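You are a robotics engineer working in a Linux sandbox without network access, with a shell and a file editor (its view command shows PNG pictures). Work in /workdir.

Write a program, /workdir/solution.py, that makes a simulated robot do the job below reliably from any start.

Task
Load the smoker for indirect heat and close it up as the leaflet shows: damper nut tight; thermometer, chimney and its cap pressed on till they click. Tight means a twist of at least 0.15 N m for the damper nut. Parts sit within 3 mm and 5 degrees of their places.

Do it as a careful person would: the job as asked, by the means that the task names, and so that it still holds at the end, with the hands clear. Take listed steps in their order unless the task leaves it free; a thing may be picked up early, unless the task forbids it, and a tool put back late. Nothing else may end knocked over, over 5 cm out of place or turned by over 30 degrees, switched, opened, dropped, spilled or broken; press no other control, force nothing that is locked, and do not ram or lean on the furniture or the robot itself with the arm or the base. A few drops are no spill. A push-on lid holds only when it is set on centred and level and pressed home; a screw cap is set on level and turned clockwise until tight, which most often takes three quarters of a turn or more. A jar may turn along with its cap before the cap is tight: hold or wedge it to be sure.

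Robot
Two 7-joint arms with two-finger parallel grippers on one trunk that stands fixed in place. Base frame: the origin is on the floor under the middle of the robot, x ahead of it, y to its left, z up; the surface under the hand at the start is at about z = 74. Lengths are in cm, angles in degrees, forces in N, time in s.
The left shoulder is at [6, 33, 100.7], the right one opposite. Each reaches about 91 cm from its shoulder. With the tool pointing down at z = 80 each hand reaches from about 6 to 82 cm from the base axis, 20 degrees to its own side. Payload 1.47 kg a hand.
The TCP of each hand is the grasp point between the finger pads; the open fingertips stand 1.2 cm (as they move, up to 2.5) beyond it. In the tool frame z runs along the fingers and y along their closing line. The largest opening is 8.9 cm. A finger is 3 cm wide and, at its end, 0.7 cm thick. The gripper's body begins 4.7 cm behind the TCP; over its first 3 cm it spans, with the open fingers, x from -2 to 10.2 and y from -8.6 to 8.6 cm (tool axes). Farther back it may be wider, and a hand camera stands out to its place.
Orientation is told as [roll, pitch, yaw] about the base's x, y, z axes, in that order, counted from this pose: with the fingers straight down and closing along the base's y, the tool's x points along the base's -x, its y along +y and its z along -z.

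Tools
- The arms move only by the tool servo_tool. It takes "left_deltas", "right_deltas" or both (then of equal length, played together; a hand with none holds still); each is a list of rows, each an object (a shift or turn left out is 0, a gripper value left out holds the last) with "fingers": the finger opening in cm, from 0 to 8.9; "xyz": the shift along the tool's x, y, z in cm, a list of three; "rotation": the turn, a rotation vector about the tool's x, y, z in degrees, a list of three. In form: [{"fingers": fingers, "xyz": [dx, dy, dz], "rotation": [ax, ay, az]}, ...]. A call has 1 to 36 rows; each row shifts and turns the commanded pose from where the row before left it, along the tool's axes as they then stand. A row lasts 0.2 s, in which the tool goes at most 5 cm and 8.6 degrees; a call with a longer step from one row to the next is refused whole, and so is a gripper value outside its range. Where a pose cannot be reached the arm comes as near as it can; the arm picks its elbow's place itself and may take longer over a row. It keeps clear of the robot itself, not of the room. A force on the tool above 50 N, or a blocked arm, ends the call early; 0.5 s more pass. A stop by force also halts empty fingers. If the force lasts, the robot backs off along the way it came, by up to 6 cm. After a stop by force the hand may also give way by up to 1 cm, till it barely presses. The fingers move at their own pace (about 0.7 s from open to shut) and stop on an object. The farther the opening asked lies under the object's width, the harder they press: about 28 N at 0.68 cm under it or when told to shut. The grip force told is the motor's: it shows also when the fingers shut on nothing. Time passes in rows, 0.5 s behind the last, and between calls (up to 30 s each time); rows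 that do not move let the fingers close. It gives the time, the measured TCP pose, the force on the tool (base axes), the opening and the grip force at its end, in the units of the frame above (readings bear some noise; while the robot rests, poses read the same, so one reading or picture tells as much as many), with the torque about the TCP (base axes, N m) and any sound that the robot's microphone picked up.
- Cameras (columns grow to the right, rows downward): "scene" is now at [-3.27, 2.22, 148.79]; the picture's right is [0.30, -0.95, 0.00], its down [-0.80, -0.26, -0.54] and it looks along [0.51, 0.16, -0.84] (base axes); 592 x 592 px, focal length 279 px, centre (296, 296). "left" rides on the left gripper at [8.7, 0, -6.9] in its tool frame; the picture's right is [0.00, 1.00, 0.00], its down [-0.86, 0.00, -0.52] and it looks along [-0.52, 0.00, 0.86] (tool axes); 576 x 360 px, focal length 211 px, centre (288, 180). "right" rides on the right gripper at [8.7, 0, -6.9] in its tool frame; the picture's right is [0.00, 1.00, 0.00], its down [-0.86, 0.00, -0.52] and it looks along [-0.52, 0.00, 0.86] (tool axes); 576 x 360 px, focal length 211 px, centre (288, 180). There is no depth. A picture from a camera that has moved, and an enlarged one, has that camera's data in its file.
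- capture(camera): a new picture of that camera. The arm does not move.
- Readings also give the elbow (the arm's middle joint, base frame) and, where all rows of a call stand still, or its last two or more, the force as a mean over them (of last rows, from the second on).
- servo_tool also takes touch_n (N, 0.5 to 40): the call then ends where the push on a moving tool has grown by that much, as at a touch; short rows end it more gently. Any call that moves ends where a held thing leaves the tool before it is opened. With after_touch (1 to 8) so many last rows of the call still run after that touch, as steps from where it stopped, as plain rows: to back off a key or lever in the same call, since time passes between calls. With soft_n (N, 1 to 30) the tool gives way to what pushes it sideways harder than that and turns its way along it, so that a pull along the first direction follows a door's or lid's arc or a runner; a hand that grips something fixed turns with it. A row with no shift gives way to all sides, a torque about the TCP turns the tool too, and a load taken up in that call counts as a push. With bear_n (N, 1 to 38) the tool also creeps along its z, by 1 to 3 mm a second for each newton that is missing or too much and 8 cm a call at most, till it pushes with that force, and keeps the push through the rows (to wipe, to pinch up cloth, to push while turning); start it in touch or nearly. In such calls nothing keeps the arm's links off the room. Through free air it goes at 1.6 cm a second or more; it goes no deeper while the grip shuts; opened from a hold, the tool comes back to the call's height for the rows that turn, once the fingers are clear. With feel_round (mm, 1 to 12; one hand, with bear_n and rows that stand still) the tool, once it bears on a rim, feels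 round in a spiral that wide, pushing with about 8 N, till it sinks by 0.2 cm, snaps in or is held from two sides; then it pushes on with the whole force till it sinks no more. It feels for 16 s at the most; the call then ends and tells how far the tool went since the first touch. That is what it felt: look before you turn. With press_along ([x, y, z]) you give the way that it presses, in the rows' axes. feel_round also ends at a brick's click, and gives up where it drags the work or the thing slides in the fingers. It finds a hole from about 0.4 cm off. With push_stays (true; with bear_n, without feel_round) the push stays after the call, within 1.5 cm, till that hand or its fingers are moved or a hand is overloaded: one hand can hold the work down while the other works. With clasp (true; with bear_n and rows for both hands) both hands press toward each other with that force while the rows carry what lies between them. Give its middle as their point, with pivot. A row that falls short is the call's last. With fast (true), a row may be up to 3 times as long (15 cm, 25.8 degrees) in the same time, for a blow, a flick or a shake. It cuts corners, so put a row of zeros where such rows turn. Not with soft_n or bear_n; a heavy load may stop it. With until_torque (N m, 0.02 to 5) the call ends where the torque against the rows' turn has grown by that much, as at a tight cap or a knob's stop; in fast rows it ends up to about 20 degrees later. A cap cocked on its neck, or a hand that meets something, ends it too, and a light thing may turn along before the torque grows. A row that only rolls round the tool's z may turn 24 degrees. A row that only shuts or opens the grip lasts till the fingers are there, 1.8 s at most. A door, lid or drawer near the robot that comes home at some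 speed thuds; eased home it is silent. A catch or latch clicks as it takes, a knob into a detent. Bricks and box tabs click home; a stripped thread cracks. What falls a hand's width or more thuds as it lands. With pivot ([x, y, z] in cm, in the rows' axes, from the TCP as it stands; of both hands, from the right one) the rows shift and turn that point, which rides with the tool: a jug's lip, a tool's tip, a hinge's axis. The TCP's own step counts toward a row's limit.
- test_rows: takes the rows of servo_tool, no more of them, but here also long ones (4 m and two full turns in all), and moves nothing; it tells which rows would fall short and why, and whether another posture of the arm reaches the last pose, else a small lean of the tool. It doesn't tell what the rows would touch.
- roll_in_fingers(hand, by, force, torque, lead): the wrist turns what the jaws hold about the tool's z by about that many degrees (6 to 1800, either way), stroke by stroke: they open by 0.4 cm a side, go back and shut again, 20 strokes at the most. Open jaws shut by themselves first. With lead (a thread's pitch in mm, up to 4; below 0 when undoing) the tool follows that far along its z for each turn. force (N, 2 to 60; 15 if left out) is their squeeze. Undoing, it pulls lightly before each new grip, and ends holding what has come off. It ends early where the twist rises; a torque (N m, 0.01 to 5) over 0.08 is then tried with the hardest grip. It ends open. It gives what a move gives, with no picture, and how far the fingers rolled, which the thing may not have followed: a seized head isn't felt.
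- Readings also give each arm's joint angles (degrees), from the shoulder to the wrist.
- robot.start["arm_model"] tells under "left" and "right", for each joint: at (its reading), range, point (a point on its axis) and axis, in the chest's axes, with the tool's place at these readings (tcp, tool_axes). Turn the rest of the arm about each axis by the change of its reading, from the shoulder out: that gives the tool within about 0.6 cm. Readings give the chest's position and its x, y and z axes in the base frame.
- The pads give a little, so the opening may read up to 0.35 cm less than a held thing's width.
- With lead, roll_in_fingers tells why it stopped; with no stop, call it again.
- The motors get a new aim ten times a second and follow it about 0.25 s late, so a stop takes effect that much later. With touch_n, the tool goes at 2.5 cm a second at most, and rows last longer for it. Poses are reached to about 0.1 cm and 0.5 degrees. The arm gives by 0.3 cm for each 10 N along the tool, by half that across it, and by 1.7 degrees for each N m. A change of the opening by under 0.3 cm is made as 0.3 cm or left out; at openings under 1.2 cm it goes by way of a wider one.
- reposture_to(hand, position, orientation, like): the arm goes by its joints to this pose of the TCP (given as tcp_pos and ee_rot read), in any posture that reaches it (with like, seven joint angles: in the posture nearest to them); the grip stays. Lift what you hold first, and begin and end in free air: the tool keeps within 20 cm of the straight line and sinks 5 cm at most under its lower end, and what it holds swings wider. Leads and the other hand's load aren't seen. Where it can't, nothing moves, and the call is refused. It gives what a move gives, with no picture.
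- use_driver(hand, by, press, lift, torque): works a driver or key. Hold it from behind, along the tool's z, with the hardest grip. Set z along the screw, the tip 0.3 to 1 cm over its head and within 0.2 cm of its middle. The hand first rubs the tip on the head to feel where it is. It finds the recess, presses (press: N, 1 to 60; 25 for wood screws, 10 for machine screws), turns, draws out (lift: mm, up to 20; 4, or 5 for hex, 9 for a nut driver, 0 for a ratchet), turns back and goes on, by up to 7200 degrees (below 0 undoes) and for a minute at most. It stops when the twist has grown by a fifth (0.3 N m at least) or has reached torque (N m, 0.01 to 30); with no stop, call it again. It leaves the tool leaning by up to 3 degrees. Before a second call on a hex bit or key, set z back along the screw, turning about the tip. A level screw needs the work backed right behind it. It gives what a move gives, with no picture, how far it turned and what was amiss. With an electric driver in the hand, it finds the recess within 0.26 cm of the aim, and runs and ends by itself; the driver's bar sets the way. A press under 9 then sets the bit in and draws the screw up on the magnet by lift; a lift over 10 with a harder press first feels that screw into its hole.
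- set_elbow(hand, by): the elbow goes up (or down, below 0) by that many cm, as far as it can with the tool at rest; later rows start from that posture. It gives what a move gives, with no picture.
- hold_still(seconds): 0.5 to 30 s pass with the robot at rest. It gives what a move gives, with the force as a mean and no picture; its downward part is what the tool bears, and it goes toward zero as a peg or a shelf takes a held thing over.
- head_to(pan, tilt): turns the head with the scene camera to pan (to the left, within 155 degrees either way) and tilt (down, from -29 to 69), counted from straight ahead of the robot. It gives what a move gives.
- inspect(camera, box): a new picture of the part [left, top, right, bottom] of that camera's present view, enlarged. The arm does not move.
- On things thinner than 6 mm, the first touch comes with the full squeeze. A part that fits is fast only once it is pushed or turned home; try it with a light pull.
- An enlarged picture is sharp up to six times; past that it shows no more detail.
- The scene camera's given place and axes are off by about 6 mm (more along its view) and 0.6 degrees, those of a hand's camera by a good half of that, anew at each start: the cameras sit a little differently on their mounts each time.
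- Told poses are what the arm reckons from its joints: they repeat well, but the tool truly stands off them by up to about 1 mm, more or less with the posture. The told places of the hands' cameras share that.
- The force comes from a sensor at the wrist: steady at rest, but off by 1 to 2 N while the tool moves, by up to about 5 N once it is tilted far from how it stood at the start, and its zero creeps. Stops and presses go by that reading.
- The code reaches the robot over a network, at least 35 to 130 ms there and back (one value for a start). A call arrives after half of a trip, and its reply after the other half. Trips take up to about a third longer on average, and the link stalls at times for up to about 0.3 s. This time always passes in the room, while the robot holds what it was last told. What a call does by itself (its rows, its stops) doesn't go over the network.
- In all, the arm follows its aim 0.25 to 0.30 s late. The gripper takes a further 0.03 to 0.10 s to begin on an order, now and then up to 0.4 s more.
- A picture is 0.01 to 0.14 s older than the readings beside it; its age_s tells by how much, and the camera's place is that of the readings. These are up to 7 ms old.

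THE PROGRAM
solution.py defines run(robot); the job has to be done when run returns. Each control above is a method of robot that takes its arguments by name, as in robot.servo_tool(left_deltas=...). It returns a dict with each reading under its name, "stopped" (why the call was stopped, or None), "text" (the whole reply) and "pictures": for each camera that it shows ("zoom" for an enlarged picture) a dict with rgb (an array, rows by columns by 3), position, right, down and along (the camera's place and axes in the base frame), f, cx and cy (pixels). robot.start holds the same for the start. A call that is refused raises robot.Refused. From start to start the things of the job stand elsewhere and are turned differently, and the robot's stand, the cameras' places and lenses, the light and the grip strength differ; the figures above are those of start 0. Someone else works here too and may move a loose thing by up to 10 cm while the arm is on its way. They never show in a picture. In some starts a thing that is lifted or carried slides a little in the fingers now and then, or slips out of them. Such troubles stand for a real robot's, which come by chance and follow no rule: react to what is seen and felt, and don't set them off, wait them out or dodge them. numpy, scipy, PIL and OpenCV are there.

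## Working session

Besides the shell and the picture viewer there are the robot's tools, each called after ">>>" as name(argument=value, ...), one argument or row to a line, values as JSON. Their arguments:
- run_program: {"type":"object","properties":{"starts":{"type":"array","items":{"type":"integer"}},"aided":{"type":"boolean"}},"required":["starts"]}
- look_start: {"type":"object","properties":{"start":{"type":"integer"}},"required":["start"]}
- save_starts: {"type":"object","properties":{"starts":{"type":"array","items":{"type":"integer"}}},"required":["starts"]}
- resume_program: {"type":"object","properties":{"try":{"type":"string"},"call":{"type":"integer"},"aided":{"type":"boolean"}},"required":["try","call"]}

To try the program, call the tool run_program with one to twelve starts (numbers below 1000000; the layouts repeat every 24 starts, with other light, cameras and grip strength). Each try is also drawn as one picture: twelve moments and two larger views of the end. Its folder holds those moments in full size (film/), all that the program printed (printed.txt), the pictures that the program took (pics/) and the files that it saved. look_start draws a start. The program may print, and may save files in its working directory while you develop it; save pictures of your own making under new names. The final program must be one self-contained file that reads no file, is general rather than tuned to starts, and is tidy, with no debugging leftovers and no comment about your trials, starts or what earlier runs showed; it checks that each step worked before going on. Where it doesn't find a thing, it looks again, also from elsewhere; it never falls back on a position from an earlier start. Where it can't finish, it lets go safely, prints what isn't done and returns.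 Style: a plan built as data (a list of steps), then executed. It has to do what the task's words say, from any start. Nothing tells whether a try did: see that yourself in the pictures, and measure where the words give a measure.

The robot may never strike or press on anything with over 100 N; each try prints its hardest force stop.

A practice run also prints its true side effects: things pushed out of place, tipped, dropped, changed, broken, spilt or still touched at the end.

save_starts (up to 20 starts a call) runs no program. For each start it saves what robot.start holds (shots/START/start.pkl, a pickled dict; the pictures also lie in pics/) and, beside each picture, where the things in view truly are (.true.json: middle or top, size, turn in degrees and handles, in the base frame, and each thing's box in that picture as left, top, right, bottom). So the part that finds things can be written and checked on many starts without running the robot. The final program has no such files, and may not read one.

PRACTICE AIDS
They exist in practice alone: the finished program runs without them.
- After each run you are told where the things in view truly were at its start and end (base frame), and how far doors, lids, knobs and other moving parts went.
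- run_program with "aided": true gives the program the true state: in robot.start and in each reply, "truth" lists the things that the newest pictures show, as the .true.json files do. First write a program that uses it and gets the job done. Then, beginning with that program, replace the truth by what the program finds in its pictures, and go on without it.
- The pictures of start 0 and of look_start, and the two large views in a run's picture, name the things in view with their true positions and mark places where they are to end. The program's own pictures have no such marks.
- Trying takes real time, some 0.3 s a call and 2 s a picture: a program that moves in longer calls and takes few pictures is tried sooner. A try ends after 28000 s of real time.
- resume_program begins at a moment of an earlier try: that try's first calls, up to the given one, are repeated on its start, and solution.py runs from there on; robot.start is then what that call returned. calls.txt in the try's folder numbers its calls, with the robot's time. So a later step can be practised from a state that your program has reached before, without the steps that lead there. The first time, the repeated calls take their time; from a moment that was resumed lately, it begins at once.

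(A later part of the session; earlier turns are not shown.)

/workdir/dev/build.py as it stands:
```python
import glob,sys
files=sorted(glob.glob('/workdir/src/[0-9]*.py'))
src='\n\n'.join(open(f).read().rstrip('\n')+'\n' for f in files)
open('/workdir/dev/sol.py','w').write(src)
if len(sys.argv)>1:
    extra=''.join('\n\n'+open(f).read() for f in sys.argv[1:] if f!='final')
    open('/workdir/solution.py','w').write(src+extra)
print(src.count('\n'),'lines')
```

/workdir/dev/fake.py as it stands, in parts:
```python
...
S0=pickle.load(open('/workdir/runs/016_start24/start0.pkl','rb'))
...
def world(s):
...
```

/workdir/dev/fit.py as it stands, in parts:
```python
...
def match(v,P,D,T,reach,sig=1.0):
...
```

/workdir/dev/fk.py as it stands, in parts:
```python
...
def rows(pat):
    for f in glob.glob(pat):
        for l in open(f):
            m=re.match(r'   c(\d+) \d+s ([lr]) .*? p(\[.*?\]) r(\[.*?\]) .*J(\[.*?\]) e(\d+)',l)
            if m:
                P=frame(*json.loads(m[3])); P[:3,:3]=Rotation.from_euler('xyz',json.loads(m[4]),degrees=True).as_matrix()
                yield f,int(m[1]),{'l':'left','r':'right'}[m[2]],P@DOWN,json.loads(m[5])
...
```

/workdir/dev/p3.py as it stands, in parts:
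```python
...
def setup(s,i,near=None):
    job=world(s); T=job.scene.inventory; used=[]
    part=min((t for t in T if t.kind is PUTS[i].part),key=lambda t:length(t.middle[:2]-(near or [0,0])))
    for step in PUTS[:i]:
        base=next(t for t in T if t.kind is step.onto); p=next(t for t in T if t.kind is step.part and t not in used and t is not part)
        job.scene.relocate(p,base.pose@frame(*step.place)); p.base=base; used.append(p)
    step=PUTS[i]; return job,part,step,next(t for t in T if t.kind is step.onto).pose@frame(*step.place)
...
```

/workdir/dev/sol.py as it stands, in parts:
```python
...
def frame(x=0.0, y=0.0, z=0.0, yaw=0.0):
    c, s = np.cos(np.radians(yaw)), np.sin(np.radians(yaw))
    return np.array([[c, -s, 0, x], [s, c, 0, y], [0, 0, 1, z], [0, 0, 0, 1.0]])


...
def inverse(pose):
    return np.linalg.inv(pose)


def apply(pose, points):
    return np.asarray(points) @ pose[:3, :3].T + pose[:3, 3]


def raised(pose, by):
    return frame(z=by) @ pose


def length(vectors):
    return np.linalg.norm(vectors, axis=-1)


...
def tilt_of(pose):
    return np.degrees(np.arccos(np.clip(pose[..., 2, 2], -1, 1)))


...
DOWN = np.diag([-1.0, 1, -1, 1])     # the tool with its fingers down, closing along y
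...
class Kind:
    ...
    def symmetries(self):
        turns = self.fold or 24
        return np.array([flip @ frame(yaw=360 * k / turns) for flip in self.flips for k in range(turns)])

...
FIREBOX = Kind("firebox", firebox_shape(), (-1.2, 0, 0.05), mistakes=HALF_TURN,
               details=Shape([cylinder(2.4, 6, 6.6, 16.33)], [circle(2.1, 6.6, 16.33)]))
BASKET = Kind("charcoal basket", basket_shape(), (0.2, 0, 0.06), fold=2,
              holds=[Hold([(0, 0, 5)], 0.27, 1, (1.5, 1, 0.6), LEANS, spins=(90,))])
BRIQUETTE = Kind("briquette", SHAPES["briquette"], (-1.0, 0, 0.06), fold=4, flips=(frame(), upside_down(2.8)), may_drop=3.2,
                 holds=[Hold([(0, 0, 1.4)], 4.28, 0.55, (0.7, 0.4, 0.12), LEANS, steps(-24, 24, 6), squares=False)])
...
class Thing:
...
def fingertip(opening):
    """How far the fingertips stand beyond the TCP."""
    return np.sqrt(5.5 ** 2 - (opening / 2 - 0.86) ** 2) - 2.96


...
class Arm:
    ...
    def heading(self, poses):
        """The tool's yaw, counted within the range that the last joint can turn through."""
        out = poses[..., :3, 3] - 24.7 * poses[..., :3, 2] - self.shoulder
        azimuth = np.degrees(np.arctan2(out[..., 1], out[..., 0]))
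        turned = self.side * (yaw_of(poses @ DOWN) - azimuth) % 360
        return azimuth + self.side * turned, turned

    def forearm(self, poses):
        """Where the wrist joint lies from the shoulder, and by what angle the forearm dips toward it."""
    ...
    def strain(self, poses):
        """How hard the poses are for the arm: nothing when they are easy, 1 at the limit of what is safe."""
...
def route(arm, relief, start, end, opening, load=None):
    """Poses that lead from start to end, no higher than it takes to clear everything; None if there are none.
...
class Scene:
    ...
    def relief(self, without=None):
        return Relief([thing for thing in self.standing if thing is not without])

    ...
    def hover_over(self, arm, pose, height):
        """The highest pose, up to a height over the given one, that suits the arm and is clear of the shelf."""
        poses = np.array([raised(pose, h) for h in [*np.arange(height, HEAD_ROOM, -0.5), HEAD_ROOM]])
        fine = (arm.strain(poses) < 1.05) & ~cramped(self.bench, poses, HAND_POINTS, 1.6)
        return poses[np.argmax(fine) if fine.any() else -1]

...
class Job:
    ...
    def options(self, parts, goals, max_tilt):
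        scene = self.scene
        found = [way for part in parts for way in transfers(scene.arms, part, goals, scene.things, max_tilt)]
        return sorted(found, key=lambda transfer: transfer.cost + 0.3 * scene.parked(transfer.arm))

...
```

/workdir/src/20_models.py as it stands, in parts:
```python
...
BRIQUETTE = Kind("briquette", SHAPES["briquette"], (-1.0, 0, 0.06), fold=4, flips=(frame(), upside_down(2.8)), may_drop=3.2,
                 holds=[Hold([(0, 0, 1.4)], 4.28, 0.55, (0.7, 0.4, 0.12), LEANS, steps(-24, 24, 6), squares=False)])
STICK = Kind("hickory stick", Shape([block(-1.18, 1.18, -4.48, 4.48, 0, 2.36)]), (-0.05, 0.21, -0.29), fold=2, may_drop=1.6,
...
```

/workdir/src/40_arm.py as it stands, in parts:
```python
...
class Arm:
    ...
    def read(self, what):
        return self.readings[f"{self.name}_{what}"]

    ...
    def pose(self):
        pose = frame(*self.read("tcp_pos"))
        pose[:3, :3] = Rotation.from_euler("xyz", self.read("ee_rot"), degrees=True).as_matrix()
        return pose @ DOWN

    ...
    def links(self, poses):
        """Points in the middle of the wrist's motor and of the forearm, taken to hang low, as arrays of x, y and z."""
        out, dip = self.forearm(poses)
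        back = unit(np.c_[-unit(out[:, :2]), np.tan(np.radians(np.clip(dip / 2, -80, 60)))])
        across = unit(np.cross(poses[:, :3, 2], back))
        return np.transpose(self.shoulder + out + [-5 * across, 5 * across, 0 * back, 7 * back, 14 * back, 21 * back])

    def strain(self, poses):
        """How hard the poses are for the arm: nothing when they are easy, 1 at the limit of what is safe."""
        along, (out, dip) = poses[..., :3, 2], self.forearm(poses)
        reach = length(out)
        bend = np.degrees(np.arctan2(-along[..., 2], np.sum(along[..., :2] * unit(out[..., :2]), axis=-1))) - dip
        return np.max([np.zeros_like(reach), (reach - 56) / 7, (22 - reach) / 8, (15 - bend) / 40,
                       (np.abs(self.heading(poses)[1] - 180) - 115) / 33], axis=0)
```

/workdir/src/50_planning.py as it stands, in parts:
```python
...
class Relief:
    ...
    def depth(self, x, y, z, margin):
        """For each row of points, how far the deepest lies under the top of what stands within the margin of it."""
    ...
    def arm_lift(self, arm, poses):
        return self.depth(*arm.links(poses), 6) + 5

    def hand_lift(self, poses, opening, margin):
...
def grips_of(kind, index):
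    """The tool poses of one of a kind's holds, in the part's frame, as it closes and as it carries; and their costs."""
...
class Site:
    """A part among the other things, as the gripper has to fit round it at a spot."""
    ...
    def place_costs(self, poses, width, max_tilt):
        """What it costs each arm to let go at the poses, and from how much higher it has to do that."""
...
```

```bash
cd /workdir/dev; cat > j7.py <<'EOF'
from fake import *
import re,glob
job=world(0); A={a.name[0]:a for a in job.scene.arms}; rows=[]
for f in glob.glob('/workdir/runs/01[6-9]*/log.txt'):
    for l in open(f):
        m=re.match(r'\s+c\d+ \d+s (\w) .*? p(\[.*?\]) r(\[.*?\]) .* J(\[.*?\])',l)
        if m:
            p,r,J=map(eval,m.groups()[1:]); P=frame(*p); P[:3,:3]=Rotation.from_euler('xyz',r,degrees=True).as_matrix(); P=P@DOWN
            a=A[m[1]]; rows.append((m[1]=='l',a.heading(P)[1],J[6],tilt_of(P@DOWN),length(a.forearm(P[None])[0])[0],J[3],J[5]))
R=np.array(rows); print(len(R)); print(S0['arm_model']['left'].keys() if isinstance(S0['arm_model']['left'],dict) else '', str(S0['arm_model']['left'])[:1500])
for h in (1,0):
  for lo in range(0,360,40):
    m=(R[:,0]==h)&(R[:,1]>=lo)&(R[:,1]<lo+40)
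    if m.any(): print(h,lo,m.sum(),np.percentile(R[m,2]-(R[m,1]-180),[0,10,50,90,100]))
print(np.percentile(R[:,4],[0,50,99,100]))
EOF
python j7.py; grep -h "test:" ../runs/01[6-9]*/log.txt | cut -c1-220 | sort | uniq -c | sort -rn | head -8
```

```text
5067
dict_keys(['at', 'range', 'point', 'axis', 'slides', 'tcp', 'tool_axes']) {'at': [62.39, -31.5, -24.4, 122.13, -12.49, 87.12, -138.12], 'range': [[-175.0, 175.0], [-116.0, 118.0], [-175.0, 175.0], [-3.0, 181.0], [-175.0, 175.0], [-95.0, 178.0], [-175.0, 175.0]], 'point': [[6.0, 33.0, 0.0], [6.0, 33.0, 0.0], [-1.1, 46.57, 24.98], [2.71, 43.96, 27.48], [29.58, 22.12, 33.31], [29.58, 22.12, 33.31], [35.24, 17.04, 23.61]], 'axis': [[0.0, 0.0, -1.0], [0.8861, 0.4635, 0.0], [0.2422, -0.4631, -0.8526], [0.6437, 0.7342, -0.2159], [-0.7435, 0.6668, 0.0505], [0.6676, 0.7445, 0.0001], [0.0001, -0.0003, 1.0]], 'slides': [False, False, False, False, False, False, False], 'tcp': [35.24, 17.05, 8.63], 'tool_axes': [[-1.0, 0.0001, 0.0001], [0.0001, 1.0, 0.0003], [-0.0001, 0.0003, -1.0]]}
1 0 2 [ 8.78  9.31 11.41 13.52 14.04]
1 40 244 [-34.98  -4.41  25.68  38.44  63.69]
1 80 542 [-68.32 -18.36   0.96  26.16  59.16]
1 120 490 [-76.44 -18.38   5.17  21.75  60.53]
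1 160 1480 [-44.26 -29.6   -6.74  13.18  29.29]
1 200 540 [-40.49 -14.28   1.58  19.1   57.95]
1 240 267 [-64.36 -23.21   5.46  14.83  20.87]
1 280 149 [-46.12 -38.02  -0.77  10.72  27.31]
0 0 25 [2.99 3.05 4.91 6.17 6.58]
0 40 275 [-14.38   3.78  20.75  43.97  75.22]
0 80 102 [-49.53 -38.41   2.6   15.94  28.56]
0 120 89 [-32.1  -23.73  -7.27  23.68  27.47]
0 160 205 [-33.57 -22.16   1.49  18.1   52.68]
0 200 508 [-24.3  -10.82   7.09  15.94  21.79]
0 240 93 [-49.02 -22.83  -8.89   8.44  14.28]
0 280 56 [-35.7  -10.03  -5.68   2.03  10.92]
[14.99 44.13 62.14 63.66]
```

```bash
cd /workdir; python - <<'EOF'
import re
p='src/40_arm.py'; s=open(p).read()
s=s.replace("(np.abs(self.heading(poses)[1] - 180) - 115) / 33]","(np.abs(self.heading(poses)[1] - 176) - 125) / 42]")
open(p,'w').write(s)
p='src/50_planning.py'; s=open(p).read()
s=s.replace("""        return self.depth(*arm.links(poses), 6) + 5
""","""        x, y, z = arm.links(poses)
        return self.depth(x, y, np.where(x > 21, z, np.inf), 6) + 5
""")
open(p,'w').write(s)
EOF
python dev/build.py; cd dev; cat > p4.py <<'EOF'
"""least drop for each cell given which cells are filled"""
from fake import *
from itertools import permutations
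C={'Om':(-2.62,0),'Im':(2.62,0),'O+':(-2.62,5.03),'O-':(-2.62,-5.03),'I+':(2.62,5.03),'I-':(2.62,-5.03)}
for s in map(int,sys.argv[1:]):
    job=world(s); sc=job.scene; T=sc.inventory; box=next(t for t in T if t.kind is FIREBOX); bas=next(t for t in T if t.kind is BASKET)
    bas.pose=box.pose@frame(-7.2,0,2.9); B=[t for t in T if t.kind is BRIQUETTE]; T0=[t for t in T if t.kind is not BRIQUETTE]
    cl,ca,co=grips_of(BRIQUETTE,0); memo={}
    def cost(c,filled):
        nb=frozenset(f for f in filled if length(np.subtract(C[f],C[c]))<8)
        if (c,nb) not in memo:
            th=T0+[Thing(BRIQUETTE,bas.pose@frame(*C[f],.4)) for f in nb]; goal=bas.pose@frame(*C[c],.4)
            P=(goal@BRIQUETTE.symmetries[None]@ca[:,None]); k,d=Site(sc.arms,th,B[0],goal[:3,3]).place_costs(P.reshape(-1,4,4),4.28,35)
            k=(k.min(0).reshape(len(co),-1)+co[:,None]).ravel(); i=k.argmin(); g=i//len(BRIQUETTE.symmetries)
            memo[c,nb]=(k[i],d[i],tilt_of(P.reshape(-1,4,4)[i]@DOWN),apply(cl[g],[0,0,fingertip(4.28)])[2])
        return memo[c,nb]
    R=sorted((sum(cost(c,o[:i])[0]**2 for i,c in enumerate(o)),o) for o in permutations(C))
    for r,o in R[:1]+[x for x in R if x[1] in(('O+','O-','I+','I-','Om','Im'),('Om','Im','O+','O-','I+','I-'))]:
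        print(s,round(r),' '.join(f"{c}:c%.1f d%.1f t%.0f z%.1f"%cost(c,o[:i]) for i,c in enumerate(o)))
EOF
python p4.py 0 4 1
```

```text
1897 lines
0 165 Im:c0.9 d0.2 t0 z1.0 Om:c1.4 d0.2 t0 z1.0 O+:c8.1 d1.3 t26 z1.3 I+:c3.9 d1.2 t6 z1.0 O-:c8.1 d1.3 t26 z1.3 I-:c3.9 d1.2 t6 z1.0
0 165 Om:c1.4 d0.2 t0 z1.0 Im:c0.9 d0.2 t0 z1.0 O+:c8.1 d1.3 t26 z1.3 O-:c8.1 d1.3 t26 z1.3 I+:c3.9 d1.2 t6 z1.0 I-:c3.9 d1.2 t6 z1.0
0 201 O+:c8.1 d1.3 t26 z1.3 O-:c8.1 d1.3 t26 z1.3 I+:c3.9 d1.2 t6 z1.0 I-:c3.9 d1.2 t6 z1.0 Om:c4.4 d1.6 t0 z1.0 Im:c4.4 d1.6 t0 z1.0
4 181 Im:c0.9 d0.2 t0 z1.0 Om:c1.9 d0.4 t0 z1.0 O+:c8.1 d1.3 t26 z1.3 O-:c9.0 d1.7 t24 z1.0 I+:c3.9 d1.2 t6 z1.0 I-:c3.9 d1.2 t6 z1.0
4 181 Om:c1.9 d0.4 t0 z1.0 Im:c0.9 d0.2 t0 z1.0 O+:c8.1 d1.3 t26 z1.3 O-:c9.0 d1.7 t24 z1.0 I+:c3.9 d1.2 t6 z1.0 I-:c3.9 d1.2 t6 z1.0
4 216 O+:c8.1 d1.3 t26 z1.3 O-:c9.0 d1.7 t24 z1.0 I+:c3.9 d1.2 t6 z1.0 I-:c3.9 d1.2 t6 z1.0 Om:c4.4 d1.6 t0 z1.0 Im:c4.4 d1.6 t0 z1.0
1 182 Im:c0.9 d0.2 t0 z1.0 Om:c1.9 d0.4 t0 z1.0 O+:c8.1 d1.3 t26 z1.3 I+:c3.9 d1.2 t6 z1.0 O-:c9.0 d1.7 t24 z1.0 I-:c3.9 d1.2 t6 z1.0
1 182 Om:c1.9 d0.4 t0 z1.0 Im:c0.9 d0.2 t0 z1.0 O+:c8.1 d1.3 t26 z1.3 O-:c9.0 d1.7 t24 z1.0 I+:c3.9 d1.2 t6 z1.0 I-:c3.9 d1.2 t6 z1.0
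1 217 O+:c8.1 d1.3 t26 z1.3 O-:c9.0 d1.7 t24 z1.0 I+:c3.9 d1.2 t6 z1.0 I-:c3.9 d1.2 t6 z1.0 Om:c4.4 d1.6 t0 z1.0 Im:c4.4 d1.6 t0 z1.0
```

```bash
cd /workdir; sed -i 's/(0.7, 0.4, 0.12), LEANS/(0.7, 0.4), LEANS/' src/20_models.py; python dev/build.py; cd dev; cat > p5.py <<'EOF'
"""why choose fails"""
from p3 import *
for arg in sys.argv[1:]:
    s,i,*near=map(int,arg.split(':')); job,part,step,goal=setup(s,i,near); scene=job.scene
    O=job.options([part],[goal],step.max_tilt); print(arg,len(O))
    for t in O[:4]:
        arm=t.arm; pick, place = t.origin @ t.grip, raised(t.goal @ t.carry, t.drop)
        a,b=scene.hover_over(arm, pick, 7), scene.hover_over(arm, place, 7)
        there = route(arm, scene.relief(), arm.pose, a, t.opening)
        on=route(arm, scene.relief(part), a,b, t.hold.width, apply(inverse(t.carry), part.kind.shape.surface))
        print('  ',arm.name,round(t.cost,1),round(t.drop,1),bool(there),bool(on),arm.strain(np.array([a,b])),arm.heading(np.array([a,b]))[1],(a-pick)[2,3],(b-place)[2,3])
EOF
python p5.py 0:3:37:28 0:4:37:28 0:5:37:28 0:6:37:28
```

```text
1897 lines
0:3:37:28 0
0:4:37:28 0
0:5:37:28 16
   right 7.8 2.5 True True [0.22 0.34] [70.29 51.31] 7.0 7.0
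   right 7.8 2.2 True True [0.01 0.  ] [253.96 234.41] 7.0 7.0
   left 8.0 1.7 True True [0.06 0.  ] [ 82.71 205.28] 7.0 7.0
   left 8.1 1.7 True True [0. 0.] [ 82.3  200.88] 7.0 7.0
0:6:37:28 14
   left 7.8 1.6 True True [0.29 0.63] [177.69  24.42] 7.0 7.0
   left 9.3 1.7 True True [0.  0.8] [82.3  17.59] 7.0 7.0
   right 9.5 3.0 True True [0.22 0.  ] [70.37 59.03] 7.0 7.0
   right 9.5 3.2 True True [0.22 0.  ] [70.29 58.95] 7.0 7.0
```

```bash
cd /workdir; grep -n "roll_in\|bear_n" runs/019_start33/log.txt | cut -c1-420 | head -24; cat dev/e2.py | head -70
```

```text
73:   c761 1093s l 5 {'bear_n': 6,'feel_round': 3} p[55.42,20.4,95.89] r[-0.4,0.6,135.3] F[0.2,-0.2,0.4] T[0.0,-0.19,-0.01] w2.51 g16.1 J[83,27,-79,108,28,68,-51] e126 row 5 (left hand): it sank and bears again,or is held from two sides; the commanded pose is now the measured one ['the left tool went since the first touch: [-0.15,-0.1,-0.07]']
76:   c763 1095s l 4 {'bear_n': 4} p[55.4,20.38,95.88] r[-0.5,0.2,105.3] F[-2.6,0.7,4.8] T[-0.03,-0.14,0.01] w2.51 g15.1 J[78,21,-72,108,22,66,-76] e127  
78:   c764 1096s l 4 {'bear_n': 4} p[55.33,20.38,95.87] r[-0.7,0.0,75.2] F[-1.0,0.2,3.1] T[-0.02,-0.16,0.01] w2.51 g16.1 J[74,16,-65,109,16,64,-102] e128  
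80:   c765 1098s l 4 {'bear_n': 4} p[55.31,20.4,95.85] r[-0.4,-0.2,45.3] F[-4.2,0.8,4.5] T[-0.03,-0.2,0.01] w2.51 g15.8 J[68,14,-58,109,13,64,-130] e128  
83:   c767 1125s l roll_in_fingers {'by': 360,'force': 15,'torque': 0.2,'lead': 1.5} p[55.35,20.46,95.74] r[-0.9,-0.3,45.3] F[-0.9,0.3,0.3] T[0.0,-0.17,-0.01] w3.84 g0.1 J[34,8,-20,110,3,62,-123] e129  ['fingers rolled: 360.0','strokes: 3']
86:   c769 1152s l roll_in_fingers {'by': 360,'force': 15,'torque': 0.2,'lead': 1.5} p[55.34,20.41,95.64] r[-0.7,0.0,45.4] F[-0.9,0.5,0.6] T[-0.04,-0.16,0.0] w3.84 g0.1 J[20,8,-6,110,1,62,-121] e129  ['fingers rolled: 360.0','strokes: 3']
89:   c771 1180s l roll_in_fingers {'by': 360,'force': 15,'torque': 0.2,'lead': 1.5} p[55.43,20.38,95.53] r[-0.5,-0.2,45.4] F[-0.6,0.4,0.5] T[-0.02,-0.13,-0.01] w3.84 g0.1 J[12,8,2,110,0,62,-120] e129  ['fingers rolled: 360.0','strokes: 3']
92:   c773 1206s l roll_in_fingers {'by': 360,'force': 15,'torque': 0.2,'lead': 1.5} p[55.35,20.41,95.43] r[-0.6,0.0,45.2] F[-0.9,0.4,0.2] T[-0.03,-0.17,-0.01] w3.84 g0.1 J[7,8,8,110,-1,62,-120] e129  ['fingers rolled: 360.0','strokes: 3']
95:   c775 1234s l roll_in_fingers {'by': 360,'force': 15,'torque': 0.2,'lead': 1.5} p[55.42,20.43,95.29] r[-0.4,0.4,44.7] F[-0.9,0.5,0.8] T[-0.05,-0.16,-0.02] w3.84 g0.1 J[4,8,10,109,-1,62,-120] e129  ['fingers rolled: 360.0','strokes: 3']
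98:   c777 1268s l roll_in_fingers {'by': 360,'force': 15,'torque': 0.2,'lead': 1.5} p[55.42,20.39,95.21] r[0.5,0.5,170.3] F[-1.4,0.3,0.6] T[-0.02,-0.24,-0.01] w3.84 g0.2 J[10,8,4,110,0,62,5] e129 the twist at the wrist rose to the torque asked for ['fingers rolled: 284.0','strokes: 4']
188:   c881 1448s l 5 {'bear_n': 6,'feel_round': 4} p[59.66,5.18,96.52] r[0.6,-44.7,-105.4] F[-0.2,1.0,0.1] T[-0.14,-0.08,0.06] w3.88 g25.4 J[32,29,-25,89,58,80,64] e124 row 5 (left hand): it sank and bears again,or is held from two sides; the commanded pose is now the measured one ['the left tool went since the first touch: [-0.18,-0.24,-1.15]','hardest press of base,trunk or arm so far: 50 N']
191:   c883 1450s l 5 {'bear_n': 8} p[59.7,5.19,96.5] r[0.9,-44.9,-105.7] F[-2.3,2.2,8.2] T[-0.16,0.08,0.02] w3.88 g26.2 J[32,29,-25,89,58,80,64] e124  ['hardest press of base,trunk or arm so far: 50 N']
193:   c884 1451s l 5 {'bear_n': 15} p[59.71,5.22,96.47] r[1.0,-45.1,-105.9] F[-5.1,3.6,15.4] T[-0.2,0.22,-0.02] w3.88 g25.3 J[31,29,-25,89,58,80,63] e124  ['hardest press of base,trunk or arm so far: 50 N']
195:   c885 1453s l 5 {'bear_n': 22} p[59.74,5.14,95.79] r[1.4,-45.3,-106.2] F[-4.4,1.5,16.0] T[-0.2,0.14,-0.01] w3.88 g24.7 J[31,29,-25,90,59,79,62] e124  ['hardest press of base,trunk or arm so far: 50 N']
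197:   c886 1454s l 5 {'bear_n': 30} p[59.77,5.17,94.44] r[1.1,-45.4,-105.9] F[-5.1,2.6,22.2] T[-0.23,0.42,0.05] w3.91 g25.7 J[31,30,-24,90,59,78,61] e124  ['heard: snap','hardest press of base,trunk or arm so far: 50 N']
199:   c887 1456s l 5 {'bear_n': 36} p[59.78,5.17,94.41] r[0.9,-45.7,-106.0] F[-10.2,4.6,37.0] T[-0.2,0.84,0.0] w3.88 g25.1 J[30,31,-24,90,59,79,61] e123  ['hardest press of base,trunk or arm so far: 50 N']
242:   c931 1521s r 5 {'bear_n': 8} p[59.13,4.16,99.78] r[0.1,15.0,-164.8] F[-2.3,0.5,8.7] T[-0.04,0.12,0.01] w4.8 g24.6 J[74,33,-51,84,24,60,7] e124  ['hardest press of base,trunk or arm so far: 50 N']
244:   c932 1523s r 5 {'bear_n': 15} p[59.12,4.21,99.65] r[0.1,15.1,-164.7] F[-4.5,-0.9,13.7] T[-0.05,0.14,0.05] w4.77 g24.9 J[74,33,-51,84,24,60,7] e124  ['heard: snap','hardest press of base,trunk or arm so far: 50 N']
246:   c933 1524s r 5 {'bear_n': 22} p[59.28,4.23,99.11] r[-0.1,15.6,-164.8] F[-2.9,-0.6,17.5] T[-0.01,0.11,0.05] w4.77 g24.5 J[74,33,-51,85,24,59,7] e124  ['hardest press of base,trunk or arm so far: 50 N']
248:   c934 1526s r 5 {'bear_n': 30} p[59.38,4.27,97.56] r[-0.1,15.7,-164.8] F[0.4,1.1,17.2] T[-0.04,0.09,0.04] w4.71 g23.7 J[74,34,-50,87,25,56,6] e123  ['hardest press of base,trunk or arm so far: 50 N']
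250:   c935 1528s r 5 {'bear_n': 36} p[59.38,4.28,95.38] r[-0.4,16.4,-164.8] F[-3.7,-0.2,24.2] T[-0.11,0.02,0.0] w4.28 g16.3 J[74,34,-49,90,26,52,6] e123  ['hardest press of base,trunk or arm so far: 50 N']
ATTEMPTS=2
def say(l,what,r=None): print('  >>',what,'height %.2f'%l.height, r and {k:v for k,v in r.items() if not k.startswith(('left_','right_','chest','head','truth','text','pictures'))}, truth_of(l.part))
def snap(l): l.arm.look_at(l.part); say(l,'snap')
def thread_on(l):
    arm=l.arm; l.approach(0.8); say(l,'approached')
    l.lower(0); say(l,'touched'); snap(l)
    r=arm.bear_down(6,feel=3); say(l,'felt',r); snap(l)
    for k in range(3):
        r=arm.servo([{'rotation':[0,0,10]}]*3+[{}],bear_n=4); say(l,'turned 30',r)
    snap(l); part=arm.load; arm.release()
    for k in range(6):
        r=arm.call('roll_in_fingers',hand=arm.name,by=360,force=15,torque=0.2,lead=1.5); say(l,'rolled',r); snap(l)
        if r['stopped']: break
    arm.load=part
def press_on(l):
    arm=l.arm; l.approach(0.8); say(l,'approached')
    l.lower(-0.3); say(l,'touched'); snap(l)
    if l.height>l.step.entry-.3: r=arm.bear_down(6,feel=4); say(l,'felt',r); snap(l)
    for f in (8,15,22,30,36):
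        r=arm.bear_down(f); say(l,f'pressed {f}',r)
        if 'click' in r['text']: break
    snap(l)
PLAN[16:]=[s._replace(seat=thread_on if i==0 else press_on) for i,s in enumerate(PLAN[16:])]
def experiment(robot):
    job=restore(robot,'/workdir/runs/018_start33/state16.pkl')
    for s in PLAN[16:]:
        try: job.attempt(s); 
        except Setback as e: print('SETBACK',e)
        except Exception: traceback.print_exc(file=sys.stdout); return
        if s not in job.placed:
            p=[t for t in job.scene.inventory if t.kind is s.part][0]
            if length(p.middle[:2]-apply(job.placed[PLAN[14]].pose,s.place)[:2])>2:
                try: job.attempt(s)
                except Setback as e: print('SETBACK',e)
    pickle.dump(state(job),open('state20.pkl','wb'))
```

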